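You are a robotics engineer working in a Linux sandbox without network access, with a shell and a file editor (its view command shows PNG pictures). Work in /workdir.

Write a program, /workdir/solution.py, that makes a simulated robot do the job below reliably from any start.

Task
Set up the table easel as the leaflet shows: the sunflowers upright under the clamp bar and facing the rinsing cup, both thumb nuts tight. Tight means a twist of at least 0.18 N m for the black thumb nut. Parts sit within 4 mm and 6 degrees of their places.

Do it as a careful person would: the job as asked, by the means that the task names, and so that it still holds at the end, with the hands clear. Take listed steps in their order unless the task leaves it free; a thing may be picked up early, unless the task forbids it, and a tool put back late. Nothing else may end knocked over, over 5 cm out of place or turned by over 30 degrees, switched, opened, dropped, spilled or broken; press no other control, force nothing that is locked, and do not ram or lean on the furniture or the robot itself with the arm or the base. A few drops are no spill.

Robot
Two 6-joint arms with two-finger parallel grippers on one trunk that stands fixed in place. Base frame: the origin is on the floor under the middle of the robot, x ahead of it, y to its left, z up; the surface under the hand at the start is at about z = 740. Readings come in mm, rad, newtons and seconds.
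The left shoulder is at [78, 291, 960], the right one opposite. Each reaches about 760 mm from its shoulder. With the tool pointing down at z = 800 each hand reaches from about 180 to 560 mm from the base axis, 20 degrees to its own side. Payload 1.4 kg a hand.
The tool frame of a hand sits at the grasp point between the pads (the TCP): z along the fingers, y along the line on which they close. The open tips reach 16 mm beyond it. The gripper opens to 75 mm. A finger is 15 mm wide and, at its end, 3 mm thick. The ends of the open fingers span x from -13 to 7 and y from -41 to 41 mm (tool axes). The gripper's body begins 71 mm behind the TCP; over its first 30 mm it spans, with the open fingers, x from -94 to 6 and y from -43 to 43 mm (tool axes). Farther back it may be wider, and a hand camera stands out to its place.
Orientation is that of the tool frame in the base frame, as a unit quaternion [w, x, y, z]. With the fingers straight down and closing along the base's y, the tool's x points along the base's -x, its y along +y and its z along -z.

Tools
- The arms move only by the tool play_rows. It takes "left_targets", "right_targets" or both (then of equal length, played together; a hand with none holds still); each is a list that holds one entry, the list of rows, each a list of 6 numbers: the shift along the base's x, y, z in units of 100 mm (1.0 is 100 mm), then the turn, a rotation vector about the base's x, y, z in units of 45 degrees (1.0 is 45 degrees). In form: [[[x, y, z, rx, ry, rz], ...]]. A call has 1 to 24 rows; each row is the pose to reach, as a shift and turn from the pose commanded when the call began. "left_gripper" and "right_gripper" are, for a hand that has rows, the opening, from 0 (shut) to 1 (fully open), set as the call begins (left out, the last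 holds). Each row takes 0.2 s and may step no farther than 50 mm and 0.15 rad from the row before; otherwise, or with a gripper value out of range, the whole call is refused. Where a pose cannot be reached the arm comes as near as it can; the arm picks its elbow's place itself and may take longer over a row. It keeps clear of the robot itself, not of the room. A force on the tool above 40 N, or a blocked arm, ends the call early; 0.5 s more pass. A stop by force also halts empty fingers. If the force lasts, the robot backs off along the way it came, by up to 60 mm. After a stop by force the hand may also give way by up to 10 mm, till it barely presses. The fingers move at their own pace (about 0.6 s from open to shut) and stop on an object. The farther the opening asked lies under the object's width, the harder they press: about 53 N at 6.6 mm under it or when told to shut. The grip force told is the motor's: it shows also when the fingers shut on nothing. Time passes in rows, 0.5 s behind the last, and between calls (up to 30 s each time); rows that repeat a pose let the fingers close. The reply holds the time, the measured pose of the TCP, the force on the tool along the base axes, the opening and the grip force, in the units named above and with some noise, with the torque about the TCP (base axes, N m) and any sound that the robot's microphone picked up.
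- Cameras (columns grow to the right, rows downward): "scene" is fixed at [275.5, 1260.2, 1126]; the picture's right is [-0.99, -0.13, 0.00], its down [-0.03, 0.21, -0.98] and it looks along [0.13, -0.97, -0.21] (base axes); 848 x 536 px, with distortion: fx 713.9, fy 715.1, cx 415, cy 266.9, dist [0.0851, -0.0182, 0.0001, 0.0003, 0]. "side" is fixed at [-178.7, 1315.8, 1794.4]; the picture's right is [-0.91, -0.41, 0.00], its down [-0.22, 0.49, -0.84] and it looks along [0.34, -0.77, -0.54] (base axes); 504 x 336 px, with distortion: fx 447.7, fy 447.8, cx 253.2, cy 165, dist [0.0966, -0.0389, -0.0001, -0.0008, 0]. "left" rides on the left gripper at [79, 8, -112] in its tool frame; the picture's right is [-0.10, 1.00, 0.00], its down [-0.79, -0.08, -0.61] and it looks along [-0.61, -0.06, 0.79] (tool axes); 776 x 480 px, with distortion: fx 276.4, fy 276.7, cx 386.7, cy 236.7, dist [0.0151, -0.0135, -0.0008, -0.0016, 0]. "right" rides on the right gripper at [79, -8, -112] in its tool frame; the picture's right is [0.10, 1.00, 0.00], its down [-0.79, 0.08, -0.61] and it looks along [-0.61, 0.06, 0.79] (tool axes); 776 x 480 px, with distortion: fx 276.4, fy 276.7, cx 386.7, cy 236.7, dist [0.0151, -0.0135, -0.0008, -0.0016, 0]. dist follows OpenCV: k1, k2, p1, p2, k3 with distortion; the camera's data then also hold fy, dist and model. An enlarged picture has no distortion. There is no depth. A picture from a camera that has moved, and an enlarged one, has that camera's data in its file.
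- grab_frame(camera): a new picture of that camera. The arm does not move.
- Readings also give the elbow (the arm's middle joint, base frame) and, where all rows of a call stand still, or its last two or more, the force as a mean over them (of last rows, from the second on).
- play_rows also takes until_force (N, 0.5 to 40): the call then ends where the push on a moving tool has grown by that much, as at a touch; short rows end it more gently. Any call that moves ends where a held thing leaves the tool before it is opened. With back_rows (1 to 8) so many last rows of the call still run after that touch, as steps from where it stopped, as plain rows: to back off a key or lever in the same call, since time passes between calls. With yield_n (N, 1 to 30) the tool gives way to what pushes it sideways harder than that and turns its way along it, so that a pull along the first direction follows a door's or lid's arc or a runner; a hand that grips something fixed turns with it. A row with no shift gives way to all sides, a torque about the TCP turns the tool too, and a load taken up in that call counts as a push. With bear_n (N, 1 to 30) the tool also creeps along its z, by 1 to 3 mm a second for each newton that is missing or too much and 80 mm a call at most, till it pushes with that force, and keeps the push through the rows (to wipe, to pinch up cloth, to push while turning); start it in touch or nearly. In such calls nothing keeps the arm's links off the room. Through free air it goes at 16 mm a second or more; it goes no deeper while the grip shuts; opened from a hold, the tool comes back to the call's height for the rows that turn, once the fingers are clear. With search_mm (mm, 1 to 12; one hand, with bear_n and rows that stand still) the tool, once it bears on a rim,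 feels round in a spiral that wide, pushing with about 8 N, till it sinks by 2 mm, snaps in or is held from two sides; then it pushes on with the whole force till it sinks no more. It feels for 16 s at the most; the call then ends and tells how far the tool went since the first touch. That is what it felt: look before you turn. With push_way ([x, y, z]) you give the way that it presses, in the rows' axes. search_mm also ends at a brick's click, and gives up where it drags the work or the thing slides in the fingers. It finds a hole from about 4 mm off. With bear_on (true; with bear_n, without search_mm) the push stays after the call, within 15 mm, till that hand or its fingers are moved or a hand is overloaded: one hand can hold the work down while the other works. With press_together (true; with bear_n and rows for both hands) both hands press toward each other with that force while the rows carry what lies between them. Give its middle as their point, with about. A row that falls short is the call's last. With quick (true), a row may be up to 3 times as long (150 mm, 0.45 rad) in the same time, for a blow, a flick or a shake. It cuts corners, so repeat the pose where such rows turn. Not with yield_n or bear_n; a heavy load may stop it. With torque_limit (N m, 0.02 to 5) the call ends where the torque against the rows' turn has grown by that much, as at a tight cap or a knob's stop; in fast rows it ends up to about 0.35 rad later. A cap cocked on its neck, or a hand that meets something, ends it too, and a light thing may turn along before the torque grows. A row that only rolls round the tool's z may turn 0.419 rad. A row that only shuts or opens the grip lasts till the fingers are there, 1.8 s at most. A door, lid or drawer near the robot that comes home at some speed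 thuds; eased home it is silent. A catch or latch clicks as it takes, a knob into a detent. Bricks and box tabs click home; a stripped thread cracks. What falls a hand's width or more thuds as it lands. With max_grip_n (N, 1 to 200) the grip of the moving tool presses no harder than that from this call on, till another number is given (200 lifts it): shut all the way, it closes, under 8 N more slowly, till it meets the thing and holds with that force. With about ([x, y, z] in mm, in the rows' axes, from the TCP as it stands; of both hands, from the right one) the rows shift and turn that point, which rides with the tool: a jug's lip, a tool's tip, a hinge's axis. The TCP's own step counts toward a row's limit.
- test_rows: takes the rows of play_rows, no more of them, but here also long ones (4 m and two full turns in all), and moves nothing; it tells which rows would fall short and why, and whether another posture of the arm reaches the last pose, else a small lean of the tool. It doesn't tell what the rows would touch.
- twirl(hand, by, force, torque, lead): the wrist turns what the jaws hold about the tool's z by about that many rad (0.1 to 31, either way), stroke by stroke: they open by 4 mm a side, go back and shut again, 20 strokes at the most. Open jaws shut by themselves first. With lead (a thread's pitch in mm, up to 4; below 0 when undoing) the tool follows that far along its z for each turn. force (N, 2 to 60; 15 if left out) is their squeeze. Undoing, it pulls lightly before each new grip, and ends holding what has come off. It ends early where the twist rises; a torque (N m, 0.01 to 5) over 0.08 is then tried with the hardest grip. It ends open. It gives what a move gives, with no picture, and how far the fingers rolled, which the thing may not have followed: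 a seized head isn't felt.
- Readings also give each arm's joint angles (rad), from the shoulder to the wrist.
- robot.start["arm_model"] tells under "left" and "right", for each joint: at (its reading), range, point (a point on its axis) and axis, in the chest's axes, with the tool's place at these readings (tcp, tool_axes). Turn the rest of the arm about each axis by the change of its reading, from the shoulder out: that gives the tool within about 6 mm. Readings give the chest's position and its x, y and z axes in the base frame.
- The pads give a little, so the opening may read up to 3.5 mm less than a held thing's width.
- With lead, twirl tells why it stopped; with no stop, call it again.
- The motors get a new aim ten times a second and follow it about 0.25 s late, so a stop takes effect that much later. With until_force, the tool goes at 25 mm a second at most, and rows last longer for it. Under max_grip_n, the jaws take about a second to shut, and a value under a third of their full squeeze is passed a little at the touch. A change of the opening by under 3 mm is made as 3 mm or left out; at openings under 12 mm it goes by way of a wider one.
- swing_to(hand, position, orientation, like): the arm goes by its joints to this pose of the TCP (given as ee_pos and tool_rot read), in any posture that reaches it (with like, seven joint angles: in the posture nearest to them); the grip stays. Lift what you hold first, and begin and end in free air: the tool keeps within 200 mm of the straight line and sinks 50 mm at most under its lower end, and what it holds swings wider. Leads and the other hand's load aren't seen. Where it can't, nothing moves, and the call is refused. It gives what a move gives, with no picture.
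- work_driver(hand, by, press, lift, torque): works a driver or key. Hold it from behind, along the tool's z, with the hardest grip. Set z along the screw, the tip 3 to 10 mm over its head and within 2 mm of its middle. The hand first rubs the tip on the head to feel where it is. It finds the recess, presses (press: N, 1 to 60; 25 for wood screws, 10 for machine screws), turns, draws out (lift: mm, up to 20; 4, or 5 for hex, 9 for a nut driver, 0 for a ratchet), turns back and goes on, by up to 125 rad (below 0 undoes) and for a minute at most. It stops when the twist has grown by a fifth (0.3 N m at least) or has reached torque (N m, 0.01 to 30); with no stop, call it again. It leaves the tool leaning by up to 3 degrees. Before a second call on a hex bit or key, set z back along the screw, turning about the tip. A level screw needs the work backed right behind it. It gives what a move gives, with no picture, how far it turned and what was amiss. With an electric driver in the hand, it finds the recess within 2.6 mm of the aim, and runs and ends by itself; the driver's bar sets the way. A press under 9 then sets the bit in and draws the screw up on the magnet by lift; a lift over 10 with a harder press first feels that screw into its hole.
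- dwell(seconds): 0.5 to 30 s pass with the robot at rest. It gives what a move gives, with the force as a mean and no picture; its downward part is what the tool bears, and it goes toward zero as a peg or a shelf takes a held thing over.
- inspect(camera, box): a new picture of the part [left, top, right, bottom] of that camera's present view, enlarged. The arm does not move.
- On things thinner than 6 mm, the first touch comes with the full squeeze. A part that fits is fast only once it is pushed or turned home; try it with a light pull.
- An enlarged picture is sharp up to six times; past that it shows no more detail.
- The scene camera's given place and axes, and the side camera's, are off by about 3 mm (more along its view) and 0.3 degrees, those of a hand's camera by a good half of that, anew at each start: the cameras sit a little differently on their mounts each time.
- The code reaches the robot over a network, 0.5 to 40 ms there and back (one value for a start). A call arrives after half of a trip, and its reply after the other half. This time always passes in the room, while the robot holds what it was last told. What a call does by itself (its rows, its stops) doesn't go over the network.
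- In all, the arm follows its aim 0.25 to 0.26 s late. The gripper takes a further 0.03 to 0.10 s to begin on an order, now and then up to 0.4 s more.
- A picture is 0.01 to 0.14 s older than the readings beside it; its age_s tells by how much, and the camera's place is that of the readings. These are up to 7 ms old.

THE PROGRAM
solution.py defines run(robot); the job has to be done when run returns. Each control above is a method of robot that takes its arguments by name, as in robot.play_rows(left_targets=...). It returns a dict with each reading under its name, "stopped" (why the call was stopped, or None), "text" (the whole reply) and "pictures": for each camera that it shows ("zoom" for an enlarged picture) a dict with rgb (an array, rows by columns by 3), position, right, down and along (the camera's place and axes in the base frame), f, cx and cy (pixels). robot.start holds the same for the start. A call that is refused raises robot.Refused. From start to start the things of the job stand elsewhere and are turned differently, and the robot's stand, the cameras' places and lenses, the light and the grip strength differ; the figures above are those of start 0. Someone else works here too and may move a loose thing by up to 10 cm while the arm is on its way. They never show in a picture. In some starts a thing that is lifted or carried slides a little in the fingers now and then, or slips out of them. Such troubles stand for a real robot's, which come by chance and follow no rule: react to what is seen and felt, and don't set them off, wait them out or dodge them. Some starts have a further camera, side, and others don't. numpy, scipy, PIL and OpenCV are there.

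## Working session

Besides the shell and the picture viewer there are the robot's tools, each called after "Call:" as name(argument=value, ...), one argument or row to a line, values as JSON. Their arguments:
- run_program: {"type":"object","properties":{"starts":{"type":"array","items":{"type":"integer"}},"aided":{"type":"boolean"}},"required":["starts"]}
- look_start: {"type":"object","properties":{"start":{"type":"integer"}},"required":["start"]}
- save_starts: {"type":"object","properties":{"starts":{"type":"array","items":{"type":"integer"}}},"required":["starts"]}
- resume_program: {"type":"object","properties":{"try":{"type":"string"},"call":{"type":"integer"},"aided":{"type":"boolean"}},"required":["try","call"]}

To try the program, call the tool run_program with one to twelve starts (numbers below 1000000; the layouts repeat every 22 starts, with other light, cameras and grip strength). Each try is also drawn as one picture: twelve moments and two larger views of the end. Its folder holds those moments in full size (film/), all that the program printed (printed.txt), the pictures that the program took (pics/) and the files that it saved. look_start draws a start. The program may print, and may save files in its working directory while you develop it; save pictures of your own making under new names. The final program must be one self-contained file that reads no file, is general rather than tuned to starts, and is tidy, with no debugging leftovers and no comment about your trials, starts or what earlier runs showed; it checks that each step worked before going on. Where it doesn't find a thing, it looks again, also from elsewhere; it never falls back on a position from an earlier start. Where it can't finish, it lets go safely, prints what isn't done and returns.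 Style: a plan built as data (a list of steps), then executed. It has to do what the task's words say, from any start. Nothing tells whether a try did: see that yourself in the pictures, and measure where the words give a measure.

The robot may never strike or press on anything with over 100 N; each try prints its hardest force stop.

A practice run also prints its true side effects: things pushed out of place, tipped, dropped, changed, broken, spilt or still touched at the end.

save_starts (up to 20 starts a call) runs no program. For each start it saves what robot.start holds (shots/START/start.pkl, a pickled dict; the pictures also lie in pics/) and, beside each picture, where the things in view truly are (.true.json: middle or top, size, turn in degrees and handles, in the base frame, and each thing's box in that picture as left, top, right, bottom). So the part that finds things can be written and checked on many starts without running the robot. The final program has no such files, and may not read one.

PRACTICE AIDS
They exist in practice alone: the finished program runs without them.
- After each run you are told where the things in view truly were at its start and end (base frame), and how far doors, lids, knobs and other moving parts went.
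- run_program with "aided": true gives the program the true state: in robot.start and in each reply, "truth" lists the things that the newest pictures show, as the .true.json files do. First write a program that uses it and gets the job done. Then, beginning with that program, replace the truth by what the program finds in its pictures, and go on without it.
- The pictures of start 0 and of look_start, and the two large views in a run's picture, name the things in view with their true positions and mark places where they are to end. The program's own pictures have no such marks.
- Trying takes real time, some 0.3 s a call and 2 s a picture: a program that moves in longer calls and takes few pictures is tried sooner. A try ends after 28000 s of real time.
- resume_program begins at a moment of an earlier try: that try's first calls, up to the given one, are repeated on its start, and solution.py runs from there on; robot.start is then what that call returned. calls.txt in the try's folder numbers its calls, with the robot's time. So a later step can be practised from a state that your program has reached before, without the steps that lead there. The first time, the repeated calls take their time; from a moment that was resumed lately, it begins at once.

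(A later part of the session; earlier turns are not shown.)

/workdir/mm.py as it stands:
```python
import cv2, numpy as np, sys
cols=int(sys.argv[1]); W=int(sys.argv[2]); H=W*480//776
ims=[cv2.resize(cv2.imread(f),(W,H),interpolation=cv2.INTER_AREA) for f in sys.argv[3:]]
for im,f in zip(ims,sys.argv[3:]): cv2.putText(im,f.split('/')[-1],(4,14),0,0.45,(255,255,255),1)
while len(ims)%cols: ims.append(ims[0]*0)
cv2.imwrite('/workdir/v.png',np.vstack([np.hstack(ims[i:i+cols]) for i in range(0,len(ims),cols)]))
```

```bash
cd /workdir; awk '/===== .*first thumb/{f=1} f' runs/020_start2/log.txt | cut -c1-165 | head -60
```

```text
===== [339 354s 1304r] tighten the first thumb nut
[339 354s 1304r] grasp nut1 <left pad [ 0.  0. 14.] z [ 0.2 -0.7 -0.7] tilt 0 s -0.9>
     see 342 left foot:0.98 nut1:0.95
     see 343 scene foot:0.96 cup:0.88 nut1:1.00
     see 345 left foot:0.94 ledge:1.00 leaflet:0.81 canvas:1.00 nut1:0.98
     settle 0.21 
     grip 0 -> 26.5 28.5N t 363.3
   shut 26.5 28.5
     see 350 left foot:0.92 post1:1.00 ledge:0.93 block:0.24 nut1:1.00
   inhand [ 0.72  0.05 -0.49] [ 0.    0.26 -0.  ] foot [453.38  -6.19] -90.4 h -214.4 d [-151.9  -135.65] r [-0.3   0.59 9
[350 365s 1335r] bring left
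[352 372s 1359r] station right nut1 arr(3, 6)
     see 354 scene post1:1.00 post2:1.00 clamp:1.00 head:0.95 nut1:0.79
     see 355 right post1:0.85 clamp:0.38 head:0.36 leaflet:0.57 canvas:0.65 nut1:0.38
     see 356 left post1:1.00 clamp:0.77 head:1.00 leaflet:0.70 nut1:0.95 nut2:0.81
     see 357 side foot:0.92 post1:0.97 post2:0.85 ledge:0.65 clamp:0.88 head:1.00 canvas:0.96 nut1:0.92
     see 357 left post1:0.94 clamp:0.71 head:0.34 leaflet:0.50 nut1:0.94 nut2:0.89
     see 357 right post1:0.85 clamp:1.00 head:0.86 leaflet:0.00 canvas:1.00 nut1:0.40
     see 357 side foot:0.81 post1:0.93 post2:0.88 ledge:0.74 clamp:0.88 head:0.99 canvas:0.96 nut1:0.93
     see 357 scene post1:0.88 post2:1.00 clamp:1.00 head:0.95 nut1:0.23
     see 357 left post1:0.94 clamp:0.71 head:0.34 leaflet:0.50 nut1:0.94 nut2:0.89
     see 357 side foot:0.61 post1:0.94 post2:0.72 ledge:0.76 clamp:0.87 head:0.99 canvas:0.97 nut1:0.93
     see 357 scene post1:1.00 post2:1.00 clamp:1.00 head:0.95 nut1:0.23
     see 357 right post1:0.86 clamp:0.44 head:0.36 leaflet:0.63 canvas:0.65 nut1:0.62
     DOUBT 357 nut1 0.95/71 -> 0.95/71 False moved 0.0
   inhand [ 0.06 -0.09  1.  ] [ 0.19  0.16 -0.12] foot [453.29  -5.91] -90.4 h 40.4 d [-0.13  0.75] r [ 0.01 -0.48 -0.04] 
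## saved over_nut1 at call 357
[357 374s 1373r] align left nut1 8.60 0.50
     see 359 scene post1:0.96 post2:1.00 clamp:0.95 head:0.95 canvas:0.74 nut1:1.00
     see 360 right post1:0.94 clamp:0.33 head:0.43 leaflet:0.53 canvas:0.74 nut1:0.00
     see 361 left post1:0.97 clamp:0.77 head:0.59 leaflet:0.53 canvas:1.00 nut1:0.27 nut2:0.80
     see 362 side foot:0.89 post1:0.98 post2:0.84 ledge:0.77 clamp:0.91 head:0.97 canvas:0.98 nut1:0.93
     see 362 left post1:0.97 clamp:0.75 head:0.56 leaflet:0.59 canvas:1.00 nut1:0.98 nut2:0.81
     see 362 side foot:0.90 post1:0.96 post2:0.83 ledge:0.75 clamp:0.90 head:0.96 canvas:0.98 nut1:0.92
     see 362 scene post1:0.96 post2:1.00 clamp:0.97 head:0.96 canvas:0.74 nut1:0.39
     see 362 right post1:0.95 clamp:0.32 head:0.43 leaflet:0.52 canvas:0.67 nut1:1.00
     DOUBT 362 nut1 1.00/43 -> 1.00/68 True moved 1.2
   inhand [-0.36  0.07  1.33] [-0.   -0.05  0.06] foot [453.33  -5.83] -90.4 h 12.5 d [-0.17  0.26] r [-0.35  0.46  0.13] 
     settle 1.12 h 12.6 d [-1.    0.48] r [ 0.25 -0.07  0.22] F [ 2.2 -3.8  2.2] M [0.07 0.03 0.08]
     bear 1 0N h 10.5 d [-0.61  0.61] r [0.07 0.11 0.2 ] F [-1.5  1.5 -0.2] M [0.04 0.03 0.05]
     bear 1 0N h 11.1 d [1.9  0.96] r [ 0.38 -0.17  0.  ] F [ 1.8 -2.6  1.4] M [ 0.02  0.02 -0.01]
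     bear 1 0N h 10.2 d [1.3  0.72] r [ 0.38 -0.07 -0.11] F [ 3.6 -4.8  3. ] M [0.04 0.04 0.07]
     bear 1 0N h 10.2 d [0.92 1.02] r [ 0.39 -0.11  0.01] F [ 0.4 -1.5 -0.7] M [-0.03 -0.05 -0.02]
     bear 1 0N h 10.2 d [0.94 1.01] r [ 0.39 -0.11 -0.  ] F [ 1.6 -1.4  1.3] M [ 0.05  0.02 -0.03]
     bear 1 0N h 10.2 d [0.96 1.  ] r [ 0.4  -0.18  0.08] F [ 1.9 -0.5  0.7] M [-0.01 -0.04 -0.04]
     bear 1 0N h 10.2 d [0.96 1.  ] r [ 0.4  -0.17  0.08] F [ 1.  -2.4  0.9] M [-0.02 -0.05  0.03]
     bear 1 0N h 10.1 d [0.94 0.98] r [ 0.39 -0.17  0.08] F [ 2.2 -2.2  1. ] M [-0.03 -0.04  0.03]
     bear 1 0N h 10.1 d [0.95 0.97] r [ 0.39 -0.17  0.08] F [ 1.8 -1.6  0.8] M [ 0.03 -0.02 -0.01]
     bear 1 0N h 10.1 d [0.95 0.97] r [ 0.39 -0.17  0.08] F [ 2.1 -1.9  0.5] M [ 0.02 -0.01  0.02]
     see 377 scene post1:0.84 post2:1.00 clamp:0.94 head:0.91 canvas:0.69 nut1:1.00
     see 378 right post1:0.91 clamp:0.21 head:0.43 leaflet:0.48 canvas:0.82 nut1:0.08
     see 379 left post1:0.95 clamp:0.87 head:0.98 leaflet:0.68 canvas:1.00 nut1:0.98 nut2:0.83
     see 380 side foot:0.91 post1:0.96 post2:0.86 ledge:0.76 clamp:0.88 head:0.97 canvas:0.98 nut1:0.90
   inhand [-0.01 -0.01  0.93] [ 0.09  0.   -0.02] foot [453.22  -5.91] -90.3 h 9.0 d [1.79 0.26] r [ 0.29 -0.14 -0.13] F [
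     bear 1 2N h 10.5 d [0.93 1.28] r [ 0.54 -0.08 -7.52] F [ 3.5 -5.3  3.1] M [0.04 0.04 0.  ]
     bear 5 2N h 10.7 d [2.21 1.07] r [  0.65  -0.09 -45.04] F [ 1.5 -2.2  5.2] M [0.07 0.08 0.09]
     bear 6 2N h 10.0 d [2.14 0.23] r [  0.83  -0.35 -89.9 ] F [-5.6  1.1 -2.8] M [ 0.   -0.04  0.1 ]
     bear 1 -0N h 9.6 d [ 1.78 -0.37] r [  0.57  -0.42 -89.91] F [-4.   1.4 -1.5] M [0.06 0.02 0.  ]
     see 385 scene post1:0.95 post2:1.00 clamp:0.98 head:0.98 canvas:0.67
     see 386 right post1:0.48 clamp:0.21 head:0.43 leaflet:0.05 canvas:0.84 nut1:0.16
```

```bash
cd /workdir; awk '/===== .*first thumb/{f=1} f' runs/020_start7/log.txt | cut -c1-165 | head -48
```

```text
===== [453 469s 1681r] tighten the first thumb nut
[453 469s 1681r] grasp nut1 <left pad [ 0.  0. 14.] z [ 0.7  0.  -0.7] tilt 0 s -1.7>
     see 455 left cup:1.00 nut1:0.89
     see 456 scene nut1:0.98 nut2:1.00
     see 458 left leaflet:1.00 cup:1.00 nut1:0.93 nut2:0.94
     settle 0.89 
     grip 0 -> 26.9 29.5N t 477.5
   shut 26.9 29.5
     see 463 left cup:1.00 nut1:1.00
     see 464 scene nut1:1.00 nut2:0.98
   inhand [-0.53 -0.01 -1.78] [ 0.07  0.06 -0.05] foot [ 452.44 -119.9 ] -89.9 h -215.5 d [-466.78  -47.82] r [-0.55  0.59 9
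[464 479s 1709r] bring left
[464 479s 1709r] park right
[468 492s 1750r] station right nut1 arr(3, 6)
     see 470 scene post1:0.93 post2:0.94 clamp:1.00 head:0.98 nut1:1.00
     see 471 right post1:0.91 post2:1.00 head:1.00 nut1:0.83
     see 472 left post1:1.00 post2:0.74 clamp:0.57 head:0.26 leaflet:0.57 nut1:0.28
     see 472 left post1:1.00 post2:0.82 clamp:0.83 head:0.86 leaflet:0.80 nut1:0.94
     see 472 right post1:0.85 post2:1.00 head:1.00 nut1:0.53
     see 472 scene post1:1.00 post2:0.89 clamp:1.00 head:0.97 nut1:1.00
     DOUBT 472 nut1 1.00/42 -> 1.00/60 True moved 0.8
   inhand [-0.59  0.15 -1.34] [ 0.04  0.61 -0.01] foot [ 453.68 -120.31] -89.9 h 39.6 d [-0.64  0.31] r [-1.15  0.19 -0.3 ] 
## saved over_nut1 at call 472
[472 496s 1771r] align left nut1 8.60 0.50
     see 474 scene post1:0.98 post2:0.97 clamp:0.98 head:0.96 nut1:1.00
     see 475 right post1:1.00 post2:0.96 clamp:0.97 head:1.00 nut1:0.69
     see 476 left post1:0.97 post2:0.83 clamp:0.92 head:0.99 leaflet:0.59 canvas:0.89 nut1:0.96
   inhand [-0.39 -0.03 -1.18] [ 0.15  0.79 -0.12] foot [ 453.37 -120.33] -89.9 h 16.2 d [2.13 0.7 ] r [-0.03 -0.38 -0.17] F 
     settle 0.58 h 12.1 d [0.25 0.53] r [ 0.18 -0.14  0.06] F [-1.1  2.2 -0.4] M [ 0.02 -0.06  0.01]
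     bear 1 0N h 10.8 d [0.42 1.09] r [ 0.16  0.11 -0.13] F [ 2.1 -2.2  1. ] M [0.04 0.04 0.06]
     bear 1 0N h 9.1 d [1.99 2.12] r [ 0.39 -0.29 -0.01] F [ 2.4 -1.7  0.7] M [ 0.02 -0.06 -0.02]
     bear 5 1N h 9.3 d [2.07 2.83] r [ 0.54 -0.1  -0.32] F [-2.7  3.1 -0.9] M [0.04 0.01 0.04]
     see 484 scene post1:0.96 post2:0.96 clamp:0.99 head:0.99 canvas:0.73 nut1:1.00
     see 485 right post1:0.96 post2:1.00 clamp:0.96 head:1.00 cup:0.76
     see 486 left post1:0.95 post2:0.84 clamp:0.79 head:0.91 leaflet:0.60 canvas:1.00 nut1:0.97
   inhand [-0.48  0.01 -1.36] [ 0.15  0.63 -0.11] foot [ 453.29 -119.89] -89.9 h 9.2 d [2.76 1.59] r [ 0.56 -0.08 -0.43] F [
     bear 1 2N h 9.9 d [3.23 1.95] r [ 0.91 -0.06 -8.1 ] F [ 4.6 -5.8  4.7] M [0.08 0.02 0.08]
     bear 5 2N h 10.0 d [3.6  1.48] r [  1.01   0.09 -45.42] F [ 2.5 -4.6  1.1] M [ 0.   -0.02  0.12]
     bear 6 2N h 9.2 d [ 0.95 -1.51] r [  0.04  -0.07 -90.36] F [-10.1   3.8  -2.6] M [ 0.01 -0.07  0.07]
     bear 1 -0N h 9.1 d [ 0.43 -1.38] r [ -0.2   -0.08 -90.63] F [-7.   3.5 -3.3] M [ 0.   -0.06  0.04]
     see 491 scene post1:1.00 post2:0.93 clamp:0.99 head:0.96 canvas:0.72 nut1:0.22
     see 492 right post1:1.00 post2:0.97 clamp:0.97 head:1.00 cup:0.78 nut1:0.04
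     see 492 scene post1:1.00 post2:0.91 clamp:0.99 head:0.96 canvas:0.72 nut1:0.22
     see 492 right post1:1.00 post2:1.00 clamp:0.97 head:1.00 cup:0.77 nut1:0.37
     see 492 scene post1:1.00 post2:0.90 clamp:0.99 head:0.96 canvas:0.72 nut1:0.54
     see 492 right post1:1.00 post2:0.97 clamp:0.97 head:1.00 cup:0.77 nut1:0.64
     DOUBT 492 nut1 0.22/10 -> 0.64/37 False moved 17.0
   STROKE 0 90 h -7.7 easel turned -0.1 (np.float64(0.12811100759305585), 0.46487716810745244) stopped None
```

```bash
cd /workdir; for s in 0 3 4 6 8 10 11; do echo "--- $s"; awk '/align .* nut/{f=1} /STROKE/{if(f) print substr($0,1,25); f=0} f' runs/020_start$s/log.txt | grep -v "see \|DOUBT" | sed 's/inhand.*foot.* h /SEEN h /; s/ r \[.*F \[/ F[/; s/ M \[.*//' | cut -c1-75 | head -44; done
```

```text
--- 0
[418 443s 1680r] align left nut1 8.60 0.50
   SEEN h 16.4 d [1.87 2.27] r [ 0.34 -0.4  -0.09] F 
     settle 1.47 h 10.3 d [-0.74 -1.08] F[ 0.1  0.2 -0.6]
     bear 1 0N h 10.5 d [-1.24 -0.87] F[ 2.  -2.1  1.9]
     bear 1 0N h 10.1 d [-1.03 -0.79] F[ 3.4 -2.4  2.5]
     bear 5 1N h 7.2 d [-0.56  0.06] F[-3.8  3.5 -3. ]
     bear 5 1N h 6.6 d [-1.02  0.46] F[-3.6  0.7  0.1]
     bear 5 1N h 6.5 d [-0.75  0.64] F[-3.1  0.9  0.9]
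   SEEN h 6.6 d [-0.19  0.04] r [-0.08 -0.17 -0.12] F
     bear 1 2N h 7.2 d [0.47 1.11] F[ 4.1 -3.6  5.5]
     bear 5 2N h 6.3 d [0.91 1.9 ] F[-5.   1.3 -1.7]
     bear 6 2N h 6.5 d [1.04 0.63] F[-7.   0.3 -2.8]
     bear 1 -0N h 4.1 d [0.24 1.54] F[-5.8  1.  -3.1]
   STROKE 0 90 h 6.3 ease
[686 766s 3129r] align right nut2 8.60 0.50
   SEEN h 14.5 d [-0.85  1.06] r [-0.48 -0.09  0.01] 
     settle 0.48 h 12.2 d [0.39 0.28] F[7.2 2.8 2.9]
     bear 1 0N h 6.4 d [-0.49  0.3 ] F[-6.1 -2.8 -1.5]
     bear 5 1N h 6.1 d [-0.38  0.14] F[-6.  -2.7 -2.1]
   SEEN h 6.8 d [ 0.02 -0.03] r [ 0.22 -0.35 -0.19] F
     bear 1 2N h 7.3 d [0.27 0.47] F[6.5 2.9 3.2]
     bear 5 2N h 8.0 d [0.65 0.28] F[5.9 4.6 4.2]
  [702] play_rows stopped: stopped in row 5 (right hand): the torque grew b
     bear 6 2N h 8.0 d [4.39 8.06] F[4.1 3.1 2.5]
     bear 1 -0N h 1.4 d [4.5 4.6] F[3.1 3.3 1.5]
   STROKE 0 90 h 6.5 ease
--- 3
[450 453s 1635r] align right nut1 8.60 0.50
   SEEN h 15.2 d [-0.67  1.07] r [ 0.04 -0.02  0.1 ] 
     settle 0.13 h 12.4 d [-0.01  0.03] F[-4.7 -1.  -2.5]
     bear 1 0N h 9.4 d [-0.8   0.67] F[ 8.  -0.5  3. ]
     bear 5 1N h 6.2 d [-0.86  0.51] F[1.2 0.4 1.5]
     bear 5 1N h 5.5 d [0.07 0.73] F[-1.8  0.6  0.8]
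     bear 5 1N h 5.7 d [-0.06  0.74] F[-1.5  0.1  1.8]
   SEEN h 5.8 d [ 0.21 -0.03] r [-0.17  0.34 -0.22] F
     bear 1 2N h 6.4 d [-0.55  0.83] F[ 4.5 -0.1  3.5]
     bear 5 2N h 6.4 d [-0.64 -0.28] F[2.7 0.2 3.1]
     bear 6 2N h 6.0 d [-0.49  0.31] F[-4.4 -4.  -1.1]
     bear 1 -0N h 5.7 d [-0.52  0.56] F[-0.4 -1.6 -0.2]
   STROKE 0 90 h 5.8 ease
[702 769s 2975r] align right nut1 8.60 0.50
   SEEN h -5.7 d [0.31 0.19] r [-0.   -0.55  0.13] F 
     settle 9.42 h 1.0 d [ 8.   -2.21] F[-0.4 -0.3 -7.1]
     bear 5 1N h -5.5 d [-2.21  0.51] F[0.7 1.4 0.8]
     bear 5 1N h -5.3 d [-3.82  0.8 ] F[4.3 1.8 4.7]
   SEEN h -5.8 d [-0.61  0.29] r [-0.24 -0.6  -0.88] 
     bear 1 2N h -4.8 d [-2.    0.41] F[1.4 0.3 0.8]
  [718] play_rows stopped: stopped in row 3 (right hand): the held thing le
     bear 5 2N h 3.1 d [-5.77  1.96] F[-1.5 -1.9 -0.5]
     grip 42 -> 42.0 0.1N t 780.9
[719 781s 3054r] lose nut1
tighten the first thumb nut: the nut slipped out of the fingers
[719 781s 3054r] recover 1
[720 782s 3057r] trace nut1
[720 782s 3057r] lose nut1
   scanned: foot[445,-196,760]-149 leaflet[847,-217,872]-81 canvas[446,-197
tighten the first thumb nut: found no way to take the nut to its place
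[726 782s 3075r] recover 2
tighten the first thumb nut: found no way to take the nut to its place
[726 782s 3078r] recover 3
tighten the first thumb nut: found no way to take the nut to its place
[726 782s 3081r] recover 4
tighten the first thumb nut: found no way to take the nut to its place
[726 782s 3084r] recover 5
--- 4
[428 463s 1648r] align right nut1 8.60 0.50
   SEEN h 16.0 d [ 1.86 -1.33] r [-0.93 -0.59  0.19] 
     settle 1.19 h 12.0 d [-0.47  1.1 ] F[-7.6  0.1 -3.3]
     bear 1 0N h 10.9 d [-0.18  0.82] F[ 5.7 -1.6  1.6]
     bear 1 0N h 9.8 d [-0.33  0.97] F[ 8.9 -1.1  4.1]
     bear 5 1N h 9.1 d [-1.09  1.38] F[-6.   0.  -0.6]
     bear 5 1N h 8.7 d [-2.62  1.09] F[-7.3  0.6 -0.6]
   SEEN h 9.1 d [-1.14  1.38] r [-0.13  0.66  0.27] F
     bear 1 2N h 7.1 d [0.55 0.4 ] F[ 8.6 -1.   4.1]
     bear 5 2N h 6.8 d [0.53 0.64] F[6.2 0.7 3.7]
     bear 6 2N h 5.3 d [-0.8   0.79] F[-6.  -4.7 -1.9]
     bear 1 -0N h 3.1 d [-0.73  0.64] F[-3.8 -4.1 -1.3]
   STROKE 0 90 h 5.9 ease
[692 810s 3207r] align right nut2 8.60 0.50
   SEEN h 15.2 d [1.  0.2] F[ 
     settle 0.56 h 10.9 d [ 0.23 -0.14] F[ 1.5 -1.3 -0.4]
     bear 1 0N h 12.4 d [-1.6   1.07] F[ 3.3 -1.3  1.6]
     bear 1 0N h 10.1 d [-0.69 -0.01] F[ 2.2 -0.1  1.4]
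     bear 5 1N h 6.8 d [-0.17  0.59] F[-4.9  1.9 -1.7]
     bear 5 1N h 6.2 d [0.05 0.79] F[-1.1  0.   2.1]
     bear 5 1N h 5.6 d [-0.68  0.64] F[-5.9 -0.3 -0.3]
     bear 5 1N h 6.3 d [-1.52  1.82] F[-4.   0.3  0.5]
   SEEN h 6.6 d [-0.72 -0.17] r [ 0.18 -0.12 -0.2 ] F
     bear 1 2N h 6.9 d [-0.65  0.46] F[ 5.4 -2.2  5. ]
     bear 5 2N h 7.0 d [-0.38  0.22] F[5.7 0.3 4.3]
  [712] play_rows stopped: stopped in row 6 (right hand): the torque grew b
     bear 6 2N h 7.1 d [-1.38  2.48] F[3.4 2.3 3.5]
     bear 1 -0N h 6.4 d [-1.    2.14] F[2.9 0.7 1.9]
   STROKE 0 90 h 6.3 ease
--- 6
[388 387s 1420r] align right nut1 8.60 0.50
   SEEN h 15.9 d [ 0.65 -1.  ] r [-0.02  0.22 -0.4 ] 
     settle 0.39 h 12.4 d [-0.03 -0.34] F[6.3 0.6 3.2]
     bear 1 0N h 9.6 d [0.56 0.56] F[-1.  -1.   0.6]
     bear 5 1N h 5.1 d [-0.89  0.54] F[-0.1 -0.6  2.8]
     bear 5 1N h 4.6 d [-0.29  0.91] F[-4.5 -1.5  1.1]
   SEEN h 5.8 d [-0.2  -0.13] r [-0.12 -0.07  0.09] F
     bear 1 2N h 6.4 d [0.61 0.27] F[4.1 0.5 5.1]
     bear 5 2N h 5.1 d [1.1  0.32] F[-3.3 -1.6  0.8]
     bear 6 2N h 5.7 d [ 1.39 -0.35] F[-3.2 -3.5 -1.1]
     bear 1 -0N h 4.6 d [ 1.19 -0.44] F[-2.2 -1.7 -1.8]
   STROKE 0 90 h 5.6 ease
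[657 718s 2828r] align right nut2 8.60 0.50
   SEEN h 12.9 d [-0.45 -0.75] r [-0.29  0.61  0.29] 
     settle 0.51 h 12.6 d [-0.36 -0.31] F[ 9.3 -0.6  3.8]
     bear 1 0N h 11.4 d [ 0.53 -0.51] F[-4.1 -0.2 -0.4]
     bear 1 0N h 9.7 d [ 0.83 -0.4 ] F[-1.7 -0.3 -1.2]
     bear 5 1N h 7.3 d [-0.32 -0.44] F[ 1.  -0.7  3.3]
     bear 5 1N h 5.1 d [-0.48  0.48] F[ 4.5 -1.6  4.7]
     bear 5 1N h 4.9 d [0.07 1.48] F[ 0.1 -0.3  3.1]
   SEEN h 6.1 d [0.03 0.14] F[
     bear 1 2N h 6.7 d [ 0.54 -0.72] F[5.3 0.4 3.7]
     bear 5 2N h 6.0 d [ 0.84 -0.1 ] F[-1.6 -0.9  0.4]
     bear 6 2N h 5.3 d [ 0.14 -0.58] F[-6.2 -4.4 -3.4]
     bear 1 -0N h 5.6 d [1.08 0.01] F[0.1 0.2 0.7]
   STROKE 0 90 h 5.6 ease
[699 766s 3047r] align right nut2 8.60 0.50
   SEEN h 5.9 d [-0.89 -0.71] F[3
     settle 4.67 h 8.6 d [-4.44  0.23] F[ 5.4  2.  -1.4]
     bear 5 1N h 5.4 d [-0.3   0.26] F[-0.5  0.8  0.4]
     bear 5 1N h 4.9 d [0.9 0.1] F[-7.1 -3.3 -2. ]
   SEEN h 5.8 d [-0.44 -0.57] F[-
     bear 1 2N h 6.0 d [-0.77  0.4 ] F[-6.8 -3.1 -0.4]
     bear 5 2N h 6.1 d [ 0.54 -0.03] F[-7.9 -5.5 -0.3]
     bear 6 2N h 10.2 d [13.4  0.8] F[-4.  -4.5 -0.4]
     bear 1 -0N h 29.6 d [65.52 28.43] F[10.1  4.7  5.1]
   STROKE 0 90 h 8.1 ease
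[746 826s 3248r] align right nut2 8.60 0.50
   SEEN h 7.9 d [ 0.09 -0.08] F[0
     settle 2.40 h 9.7 d [-1.58  1.53] F[-5.  -2.  -4.5]
     bear 5 1N h 7.2 d [0.75 1.56] F[-5.7 -3.   1. ]
     bear 5 1N h 7.6 d [0.99 1.11] F[2.  1.  2.3]
   SEEN h 7.8 d [0.38 0.17] F[
     bear 1 2N h 8.3 d [ 0.61 -0.28] F[ 0.6 -0.2  1.8]
--- 8
[425 440s 1589r] align right nut1 8.60 0.50
   SEEN h 13.8 d [-1.8   1.46] r [ 0.52  0.41 -0.27] 
     settle 0.22 h 12.0 d [0.01 0.1 ] F[2.7 0.5 1.8]
     bear 1 0N h 11.4 d [0.06 0.41] F[8.4 1.3 5. ]
     bear 1 0N h 9.9 d [0.06 0.3 ] F[ 3.4 -0.2  3.7]
     bear 5 1N h 10.0 d [1.43 0.26] F[2.  0.9 1.3]
   SEEN h 10.1 d [1.37 1.15] r [-0.08 -0.33  0.3 ] F 
     bear 1 2N h 10.7 d [1.62 1.01] F[7.3 2.1 5. ]
     bear 5 2N h 7.2 d [0.97 0.56] F[3.5 0.8 3. ]
     bear 6 2N h 6.7 d [0.23 1.72] F[-3.1 -4.7 -2.8]
     bear 1 -0N h 6.4 d [-0.39  2.07] F[-0.8 -1.1 -0.8]
   STROKE 0 90 h 6.1 ease
[695 782s 3099r] align left nut2 8.60 0.50
   SEEN h 7.8 d [-0.44  0.63] F[ 
     settle 0.56 h 12.2 d [-0.55  0.1 ] F[-0.6  0.5 -1.9]
     bear 1 0N h 11.3 d [ 0.37 -0.55] F[-0.7  0.9 -2. ]
     bear 1 0N h 10.6 d [ 0.36 -0.23] F[-0.3 -0.9  0.7]
     bear 1 0N h 9.0 d [0.65 1.18] F[-2.2  1.6  0.2]
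     bear 5 1N h 8.2 d [ 0.8  -1.03] F[ 7.8 -7.2  5.5]
     bear 5 1N h 8.4 d [ 0.82 -0.87] F[ 8.4 -8.1  5.5]
   SEEN h 7.3 d [ 0.07 -0.11] r [-0.93 -0.49 -0.16] F
     bear 1 2N h 8.2 d [ 0.4  -0.38] F[ 5.5 -4.9  3.9]
     bear 5 2N h 7.9 d [ 0.   -0.26] F[-3.4  1.  -0.7]
     bear 6 2N h 7.5 d [-1.29  0.77] F[-9.1  2.3 -2.4]
     bear 1 -0N h 4.4 d [-0.94  0.62] F[ 1.2 -1.3  0.9]
   STROKE 0 90 h 6.6 ease
--- 10
[404 413s 1501r] align right nut1 8.60 0.50
   SEEN h 15.9 d [-1.54 -1.54] r [ 0.12 -0.41 -0.23] 
     settle 1.44 h 9.3 d [-0.83 -0.42] F[3.4 0.3 4.9]
     bear 5 1N h 7.1 d [1.43 0.99] F[-2.3  0.2  0.3]
     bear 5 1N h 7.1 d [1.04 0.33] F[-5.9 -1.4 -3.8]
   SEEN h 6.7 d [0.03 0.17] F[
     bear 1 2N h 7.8 d [-0.19 -0.41] F[10.2  1.9  5.7]
     bear 5 2N h 7.8 d [-0.09 -0.61] F[6.  1.7 3.9]
     bear 6 2N h 6.2 d [-1.1 -1.1] F[-8.2 -7.3 -3.4]
     bear 1 -0N h 5.7 d [-1.32 -1.48] F[-6.1 -5.4 -3.8]
   STROKE 0 90 h 6.5 ease
[734 788s 3177r] align left nut2 8.60 0.50
   SEEN h 15.4 d [0.02 1.48] r [ 0.26  0.19 -0.15] F 
     settle 0.45 h 11.3 d [0.29 0.13] F[-0.2 -0.4  0.1]
     bear 1 0N h 10.8 d [0.6  0.87] F[ 0.7 -2.4  1. ]
     bear 1 0N h 9.0 d [0.3 1.2] F[ 2.9 -4.5  2.8]
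     bear 5 1N h 6.4 d [1.09 0.75] F[ 1.2 -2.3  0.9]
     bear 5 1N h 6.5 d [0.29 1.51] F[0.1 0.4 2.5]
   SEEN h 6.7 d [-0.15  0.32] r [ 0.07 -0.09 -0.6 ] F
     bear 1 2N h 7.4 d [-0.4   2.19] F[ 2.7 -6.9  4.4]
     bear 5 2N h 7.4 d [-0.95  2.75] F[ 0.9 -1.7  1.8]
     bear 6 2N h 7.1 d [-0.03  1.55] F[-3.3  1.  -0.1]
     bear 1 -0N h 6.6 d [0.   1.51] F[-0.1 -0.3 -0.1]
   STROKE 0 90 h 6.3 ease
--- 11
[414 407s 1457r] align right nut1 8.60 0.50
   SEEN h 13.2 d [ 0.26 -1.28] r [-0.28 -0.4   0.13] 
     settle 0.57 h 11.9 d [ 0.32 -0.47] F[ 5.  -0.5  1.7]
     bear 1 0N h 9.2 d [ 0.83 -0.2 ] F[ 5.3 -0.3  2.1]
     bear 5 1N h 6.8 d [0.97 0.09] F[4.7 0.7 2.4]
     bear 5 1N h 6.7 d [0.46 0.15] F[4.2 0.8 3.5]
   SEEN h 6.7 d [0.11 0.02] F[
     bear 1 2N h 7.3 d [-0.6 -0.8] F[6.1 0.  4.6]
     bear 5 2N h 7.3 d [-0.55 -0.55] F[3.9 0.4 3.9]
     bear 6 2N h 6.2 d [-1.01 -1.37] F[-6.7 -4.2 -2.3]
     bear 1 -0N h 5.6 d [-0.77 -1.02] F[-4.5 -3.5 -2.6]
   STROKE 0 90 h 6.4 ease
[708 747s 2966r] align right nut2 8.60 0.50
   SEEN h 15.4 d [0.29 1.46] r [ 0.18 -0.03  0.02] F 
     settle 0.43 h 11.5 d [-0.03 -0.36] F[4.5 1.5 2.5]
     bear 1 0N h 9.3 d [0.65 0.32] F[4.5 0.5 1.1]
     bear 5 1N h 7.7 d [0.64 0.48] F[5.7 1.4 4.5]
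     bear 5 1N h 7.5 d [0.6  0.43] F[5.5 1.8 3.7]
   SEEN h 7.0 d [-0.61  0.25] r [-0.21  0.17 -0.59] F
     bear 1 2N h 7.4 d [-1.16  0.89] F[4.  0.1 2.7]
     bear 5 2N h 6.6 d [-0.78  0.27] F[-4.6 -3.3 -0.3]
     bear 6 2N h 7.0 d [-1.18  1.42] F[-2.8 -3.9  0.1]
     bear 1 -0N h 7.2 d [-1.61 -0.07] F[ 0.2 -0.4  0.4]
   STROKE 0 90 h 6.9 ease
```

```bash
cd /workdir; awk '/===== .*second thumb/{f=1} f' runs/020_start6/log.txt | cut -c1-185 | grep -v "^     see" | sed -n '1,4p;18,100p'
```

```text
===== [607 659s 2635r] tighten the second thumb nut
[607 659s 2636r] grasp nut2 <left pad [ 0.  0. 11.] z [ 0.  0. -1.] tilt 0 s -3.2>
     settle 1.02 
     grip 0 -> 26.8 26.0N t 667.0
     bear 2 1N h -256.4 d [-217.11  176.79] r [-1.35 -0.61  0.31] F [-0.3 -1.3  5.7] M [-0.04  0.13 -0.08]
     bear 2 1N h -256.5 d [-217.12  176.8 ] r [-1.35 -0.61  0.29] F [ 1.3 -0.9  6.2] M [0.03 0.04 0.01]
[632 689s 2732r] release left None
     bear 1 -0N h -256.9 d [-217.36  177.13] r [-1.3  -0.55  0.3 ] F [-2.1  1.7  3.3] M [ 0.02 -0.03  0.  ]
     grip 42 -> 41.9 0.1N t 690.7
[637 692s 2743r] grasp nut2 <right pad [-0.  0. 14.] z [ 0.4  0.6 -0.7] tilt 0 s -1.0>
[637 692s 2743r] park left
     settle 0.79 
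     grip 0 -> 26.8 25.6N t 705.5
   shut 26.8 25.6
   inhand [ 2.86  0.35 -2.08] [ 0.07  0.05 -0.02] foot [ 461.59 -146.93] 0.6 h -221.5 d [-220.59  173.65] r [-1.23  0.3   
[650 707s 2785r] bring right
[652 713s 2802r] station left nut2 arr(3, 6)
   inhand [ 3.31  0.41 -2.65] [ 0.05  0.36 -0.  ] foot [ 461.61 -149.86] -0.5 h 40.9 d [-0.51  2.57] r [-0.35  0.57  0.77] 
## saved over_nut2 at call 657
[657 718s 2828r] align right nut2 8.60 0.50
   inhand [ 3.07  0.44 -2.16] [0.04 0.33 0.01] foot [ 461.62 -149.78] -0.5 h 12.9 d [-0.45 -0.75] r [-0.29  0.61  0.29] 
     settle 0.51 h 12.6 d [-0.36 -0.31] r [ 0.08 -0.11 -0.08] F [ 9.3 -0.6  3.8] M [0.02 0.08 0.13]
     bear 1 0N h 11.4 d [ 0.53 -0.51] r [-0.02 -0.36  0.12] F [-4.1 -0.2 -0.4] M [ 0.02  0.04 -0.05]
     bear 1 0N h 9.7 d [ 0.83 -0.4 ] r [-0.01 -0.16  0.01] F [-1.7 -0.3 -1.2] M [0.05 0.02 0.03]
     bear 5 1N h 7.3 d [-0.32 -0.44] r [ 0.06  0.06 -0.1 ] F [ 1.  -0.7  3.3] M [0.   0.05 0.04]
     bear 5 1N h 5.1 d [-0.48  0.48] r [ 0.15 -0.04  0.04] F [ 4.5 -1.6  4.7] M [-0.04  0.06  0.1 ]
     bear 5 1N h 4.9 d [0.07 1.48] r [ 0.48 -0.2   0.22] F [ 0.1 -0.3  3.1] M [-0.02  0.08  0.  ]
   inhand [ 3.28  0.43 -2.38] [0.03 1.12 0.02] foot [ 461.73 -149.54] -0.4 h 6.1 d [0.03 0.14] r [-0.03  0.07  0.13] F [
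     bear 1 2N h 6.7 d [ 0.54 -0.72] r [ 0.97 -0.18 -7.55] F [5.3 0.4 3.7] M [-0.09  0.01  0.09]
     bear 5 2N h 6.0 d [ 0.84 -0.1 ] r [  0.8   -0.4  -44.68] F [-1.6 -0.9  0.4] M [ 0.02 -0.04  0.11]
     bear 6 2N h 5.3 d [ 0.14 -0.58] r [  0.79  -0.1  -90.04] F [-6.2 -4.4 -3.4] M [ 0.02 -0.05  0.11]
     bear 1 -0N h 5.6 d [1.08 0.01] r [  1.11  -0.12 -90.2 ] F [0.1 0.2 0.7] M [-0.01  0.02  0.03]
   STROKE 0 90 h 5.6 easel turned -0.0 (np.float64(0.5535451639750221), 0.3062124209759888) stopped None
[679 734s 2938r] park left
[682 744s 2959r] station left nut2 arr(5, 6)
     settle 0.31 
     grip 0 -> 26.8 26.0N t 752.8
   shut 26.8 26.0
     bear 1 2N h 5.6 d [-1.11  0.55] r [ 0.49 -0.07 -7.99] F [-0.3 -1.6  1.1] M [-0.02  0.06  0.09]
     bear 6 2N h 6.0 d [0.05 0.35] r [  0.73  -0.29 -52.4 ] F [ 0.4 -0.6  1. ] M [-0.06  0.05  0.1 ]
     bear 7 2N h 5.1 d [-0.12  0.29] r [   0.93   -0.02 -105.2 ] F [-6.7 -5.7  0.3] M [0.01 0.02 0.16]
     bear 1 -0N h 4.8 d [0.1 0.7] r [   1.33    0.2  -105.57] F [-1.2 -1.5 -1.1] M [-0.01  0.01  0.04]
     DOUBT 692 post2 0.23/6 -> 0.54/13 False moved 1.4
tighten the second thumb nut: the post is not where it was expected
[692 758s 3020r] recover 0
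[693 760s 3024r] grasp nut2 <right pad [ 0.  0. 14.] z [ 0.6  0.  -0.8] tilt 0 s -0.1>
     settle 0.69 
     grip 0 -> 26.8 31.4N t 765.5
   shut 26.8 31.4
[699 766s 3047r] align right nut2 8.60 0.50
   inhand [-1.49  0.11 -1.57] [-0.04 -0.44  0.03] foot [ 461.55 -150.57] -0.1 h 5.9 d [-0.89 -0.71] r [0.   0.77 0.49] F [3
     settle 4.67 h 8.6 d [-4.44  0.23] r [-0.01  1.31  0.13] F [ 5.4  2.  -1.4] M [ 0.07 -0.02 -0.02]
     bear 5 1N h 5.4 d [-0.3   0.26] r [-0.15  0.43  0.  ] F [-0.5  0.8  0.4] M [-0.05  0.15  0.11]
     bear 5 1N h 4.9 d [0.9 0.1] r [-0.22 -0.14  0.  ] F [-7.1 -3.3 -2. ] M [0.01 0.01 0.08]
   inhand [-1.44  0.16 -1.78] [-0.08  0.6   0.05] foot [ 461.89 -149.82] -0.2 h 5.8 d [-0.44 -0.57] r [0.02 0.76 0.25] F [-
     bear 1 2N h 6.0 d [-0.77  0.4 ] r [-0.39  0.04 -7.61] F [-6.8 -3.1 -0.4] M [0.04 0.03 0.12]
     bear 5 2N h 6.1 d [ 0.54 -0.03] r [  0.02  -0.81 -44.4 ] F [-7.9 -5.5 -0.3] M [0.13 0.12 0.11]
     bear 6 2N h 10.2 d [13.4  0.8] r [  2.    -4.81 -49.25] F [-4.  -4.5 -0.4] M [ 0.08 -0.32  0.04]
     bear 1 -0N h 29.6 d [65.52 28.43] r [  0.23  -6.11 -13.22] F [10.1  4.7  5.1] M [-0.01  0.06 -0.06]
     DOUBT 716 nut2 0.36/6 -> 1.00/16 True moved 19.0; post2 0.47/14 -> 0.92/15 True moved 18.8
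   STROKE 0 90 h 8.1 easel turned 1.0 (np.float64(1.5221942302254046), 0.20081000800386772) stopped None
[717 779s 3150r] park left
[720 786s 3159r] station left nut2 arr(5, 6)
     settle 133.35 
  [731] play_rows stopped: stopped in row 1 (right hand): the force on the tool passed its limit at 40 N (the readings are from after the stop); the commanded pose is now the measured o
     grip 0 -> 30.7 0.1N t 810.3
     grip 0 -> 0.0 5.1N t 812.2
     grip 0 -> 0.0 5.7N t 812.9
     grip 0 -> 0.0 5.4N t 813.6
     grip 48 -> 47.8 0.0N t 814.7
tighten the second thumb nut: the fingers did not get hold of the nut
[736 816s 3226r] recover 1
[736 816s 3226r] grasp nut2 <right pad [ 0.  0. 14.] z [ 0.6  0.  -0.8] tilt 0 s -0.2>
     settle 1.03 
     grip 0 -> 26.5 31.5N t 826.2
   shut 26.5 31.5
[746 826s 3248r] align right nut2 8.60 0.50
     DOUBT 749 post2 0.92/32 -> 1.00/42 True moved 2.1
   inhand [ 3.28  0.27 -0.62] [ 0.09  0.84 -0.03] foot [ 478.2  -144.88] -0.1 h 7.9 d [ 0.09 -0.08] r [0.82 1.34 0.31] F [0
     settle 2.40 h 9.7 d [-1.58  1.53] r [0.06 0.52 0.17] F [-5.  -2.  -4.5] M [ 0.22 -0.13 -0.07]
     bear 5 1N h 7.2 d [0.75 1.56] r [ 0.12 -0.26  0.02] F [-5.7 -3.   1. ] M [ 0.05 -0.01  0.06]
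     bear 5 1N h 7.6 d [0.99 1.11] r [-0.   -0.52 -0.17] F [2.  1.  2.3] M [0.13 0.06 0.08]
   inhand [ 3.11  0.26 -0.58] [ 0.07  2.32 -0.03] foot [ 478.2  -144.53] 0.0 h 7.8 d [0.38 0.17] r [ 0.2   0.87 -0.34] F [
     bear 1 2N h 8.3 d [ 0.61 -0.28] r [-0.12 -0.68 -7.78] F [ 0.6 -0.2  1.8] M [0.06 0.05 0.06]
     bear 5 2N h 27.2 d [20.73  5.27] r [  1.79  -6.5  -43.88] F [-9.6 -6.2  1.2] M [ 0.36 -0.51 -0.03]
     bear 6 2N h 27.2 d [28.91  4.89] r [  1.53  -8.44 -43.16] F [-11.2  -8.1  -0.4] M [ 0.22 -0.62  0.05]
     bear 1 -0N h 34.2 d [68.5  30.15] r [ -2.34  -6.05 -12.48] F [-3.6 -0.6 -1.5] M [ 0.02 -0.07 -0.09]
```

```bash
cd /workdir; awk '/===== .*head bar/{f=1} f' runs/020_start5/log.txt | cut -c1-250 | head -60; grep -h "stopped:" runs/020_start*/log.txt | cut -d: -f2- | sed 's/row [0-9]*//' | sort | uniq -c | cut -c1-260
```

```text
===== [328 332s 1225r] put the head bar on the studs
[328 332s 1225r] grasp head <right pad [-30.   0.  14.] z [ 0.7  0.  -0.7] tilt 0 s -1.7>
[328 332s 1225r] park left
     see 332 right head:1.00 leaflet:0.97 cup:0.83
     see 333 scene head:1.00 nut1:0.95
     see 335 right head:0.90 leaflet:0.89 cup:0.93
     settle 1.53 
     grip 0 -> 23.1 52.1N t 346.9
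   shut 23.1 52.1
  [341] play_rows stopped: stopped in row 5 (right hand): the held thing left the tool; the commanded pose is now the measured one
     grip 38 -> 38.0 0.1N t 349.3
[342 349s 1269r] lose head
put the head bar on the studs: the head slipped out of the fingers
[342 349s 1269r] recover 0
     see 346 left cup:0.96 nut2:0.94
     see 346 right foot:0.82 leaflet:0.73 cup:0.95 nut1:0.94 nut2:0.85
     see 346 scene foot:0.80 post1:0.69 post2:0.67 ledge:0.64 block:0.87 clamp:0.88 leaflet:0.66 canvas:0.72 cup:0.80 nut1:0.94 nut2:0.98
     see 346 side foot:0.40 post1:0.74 post2:0.56 ledge:0.63 block:0.29 clamp:0.64 leaflet:0.77 canvas:0.64 cup:0.64
     see 347 left head:0.99
     see 347 right head:1.00
     see 347 scene head:0.99
     see 347 side head:0.54
   scanned: foot[448,-81,760]180 leaflet[805,-162,872]-90 canvas[448,-82,883]179 block[581,-327,749]-113 ledge[448,-95,819]179 post1[508,-105,873]180 post2[388,-104,874]179 clamp[447,-92,949]179 head[410,248,747]19 cup[564,335,765]-2 nut1[280,313,747
put the head bar on the studs: found no way to take the head to its place
[347 349s 1290r] recover 1
put the head bar on the studs: found no way to take the head to its place
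[347 349s 1295r] recover 2
put the head bar on the studs: found no way to take the head to its place
[347 349s 1301r] recover 3
put the head bar on the studs: found no way to take the head to its place
[347 349s 1307r] recover 4
put the head bar on the studs: found no way to take the head to its place
[347 349s 1312r] recover 5
      2  stopped in  (left hand): the torque grew by the amount asked; the commanded pose is now the measured one
      1  stopped in  (right hand): the force on the tool passed its limit at 40 N (the readings are from after the stop); the commanded pose is now the measured one
      2  stopped in  (right hand): the held thing left the tool; the commanded pose is now the measured one
     11  stopped in  (right hand): the torque grew by the amount asked; the commanded pose is now the measured one
```

```bash
cd /workdir; awk '/===== .*rinsing cup/{f=1} f' runs/020_start8/log.txt | cut -c1-170 | head -70
```

```text
===== [966 1094s 4604r] set the rinsing cup in its recess
[966 1094s 4604r] grasp cup <left pad [ 0.  0. 35.] z [ 0.6  0.  -0.8] tilt 0 s -2.4>
     see 969 left leaflet:1.00 cup:0.73
     see 969 left leaflet:1.00 cup:0.78
     see 969 left leaflet:1.00 cup:0.78
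     DOUBT 969 cup 0.73/53 -> 0.73/53 False moved 0.0
     see 971 left cup:0.87
     settle 2.05 
     grip 0 -> 47.2 15.3N t 1105.0
   shut 47.2 15.3
     see 978 left leaflet:1.00 cup:0.78
   inhand [ 2.48 -0.09 -0.7 ] [-0.09  0.67  0.03] foot [476.45 -21.29] 52.5 h 26.1 d [290.98  96.08] r [  0.7    0.33 -51
[978 1106s 4635r] put_down left ([ 300. -150.  740.] 1)
     see 983 left block:0.97 cup:0.92
     see 984 scene foot:0.90 ledge:0.73 cup:0.67
   inhand [ 2.96  0.01 -1.07] [ 0.14  0.16 -0.07] foot [476.49 -20.8 ] 52.5 h 32.9 d [-211.5   138.18] r [  0.08   0.92 -
     settle 1.25 h -3.1 d [-210.76  135.43] r [ -0.02   0.35 -51.54] F [-4.6  4.9  0.8] M [-0.01  0.02  0.05]
     bear 2 0N h -6.5 d [-209.94  136.5 ] r [  0.28   0.31 -51.71] F [-2.8  3.4  1.4] M [0.01 0.   0.04]
     bear 2 1N h -8.3 d [-210.49  135.6 ] r [ -0.32   0.64 -51.5 ] F [-3.1  3.   2.8] M [ 0.   -0.03  0.01]
     bear 2 1N h -8.1 d [-210.72  135.05] r [ -0.22   0.64 -51.52] F [-1.1  1.8  4.5] M [0.16 0.1  0.  ]
[989 1122s 4683r] release left None
     bear 1 -0N h -8.4 d [-210.58  134.55] r [ -0.35   0.51 -51.65] F [ 1.4 -2.  -0.1] M [0.09 0.02 0.02]
     grip 62 -> 61.9 0.0N t 1124.3
     see 993 left cup:0.80
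     see 994 scene foot:0.91 cup:0.74
     see 994 left cup:0.80
     see 994 scene foot:0.91 cup:0.74
     see 994 left cup:0.80
     see 994 scene foot:0.91 cup:0.75
     DOUBT 994 cup 0.80/113 -> 0.80/113 False moved 0.0
[994 1126s 4695r] grasp cup <right pad [ 0.  0. 35.] z [ 0.2 -0.6 -0.8] tilt 0 s -0.2>
[994 1126s 4695r] park left
     see 1000 right foot:0.21 cup:0.43
     see 1001 scene foot:0.97 cup:0.78
     see 1001 scene foot:0.97 cup:0.76
     see 1001 right foot:0.21 cup:0.42
     see 1001 scene foot:0.97 cup:0.76
     see 1001 right foot:0.21 cup:0.40
     DOUBT 1001 cup 0.78/77 -> 0.78/77 False moved 0.0
     see 1003 right foot:0.98 cup:0.53
     see 1003 right foot:0.98 cup:0.52
     see 1003 right foot:0.98 cup:0.52
     DOUBT 1003 cup 0.53/25 -> 0.53/25 False moved 0.0
[1003 1142s 4724r] lose cup
set the rinsing cup in its recess: the cup is not where it was expected
[1003 1142s 4724r] recover 0
     see 1008 left 
     see 1008 right foot:0.85 post1:0.75 ledge:0.97 block:0.65 canvas:0.50
     see 1008 scene foot:0.90 post1:0.58 ledge:0.67 block:0.59 clamp:0.58 head:0.63 leaflet:0.58 canvas:0.79 nut1:0.35 nut2:0.67
     see 1008 side foot:0.38 post1:0.92 post2:0.84 ledge:0.63 block:0.52 clamp:0.57 head:0.64 leaflet:0.88 canvas:0.84 nut1:0.62 nut2:0.52
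     see 1010 left 
     see 1010 right cup:0.98
     see 1010 scene cup:0.81
     see 1010 side 
   scanned: foot[496,-36,760]53 leaflet[776,-101,872]-91 canvas[494,-34,882]53 block[575,-311,749]-92 ledge[485,-27,819]53 post1[440,-69,873]51 post2[512,27,873]51 clamp[
[1010 1144s 4736r] grasp cup <right pad [ 0.  0. 35.] z [ 0.2 -0.6 -0.8] tilt 0 s -0.2>
     see 1012 right foot:0.95 cup:0.46
     see 1013 scene foot:0.98 cup:0.77
     see 1013 scene foot:0.98 cup:0.76
     see 1013 right foot:0.95 cup:0.46
     see 1013 scene foot:0.98 cup:0.76
     see 1013 right foot:0.95 cup:0.46
     DOUBT 1013 cup 0.77/77 -> 0.77/77 False moved 0.0
     see 1015 right foot:0.98 cup:0.56
     see 1015 right foot:0.98 cup:0.56
     see 1015 right foot:0.98 cup:0.56
     DOUBT 1015 cup 0.56/27 -> 0.56/27 False moved 0.0
[1015 1147s 4743r] lose cup
set the rinsing cup in its recess: the cup is not where it was expected
[1015 1147s 4743r] recover 1
```

```bash
cd /workdir/runs/020_start8; python3 ../../mm.py 3 650 o0969.jpg o0983.jpg o0984.jpg o1000.jpg o1001.jpg o1003.jpg o0971.jpg o0993.jpg ../020_start0/o0004.jpg
```

```text
(no output)
```

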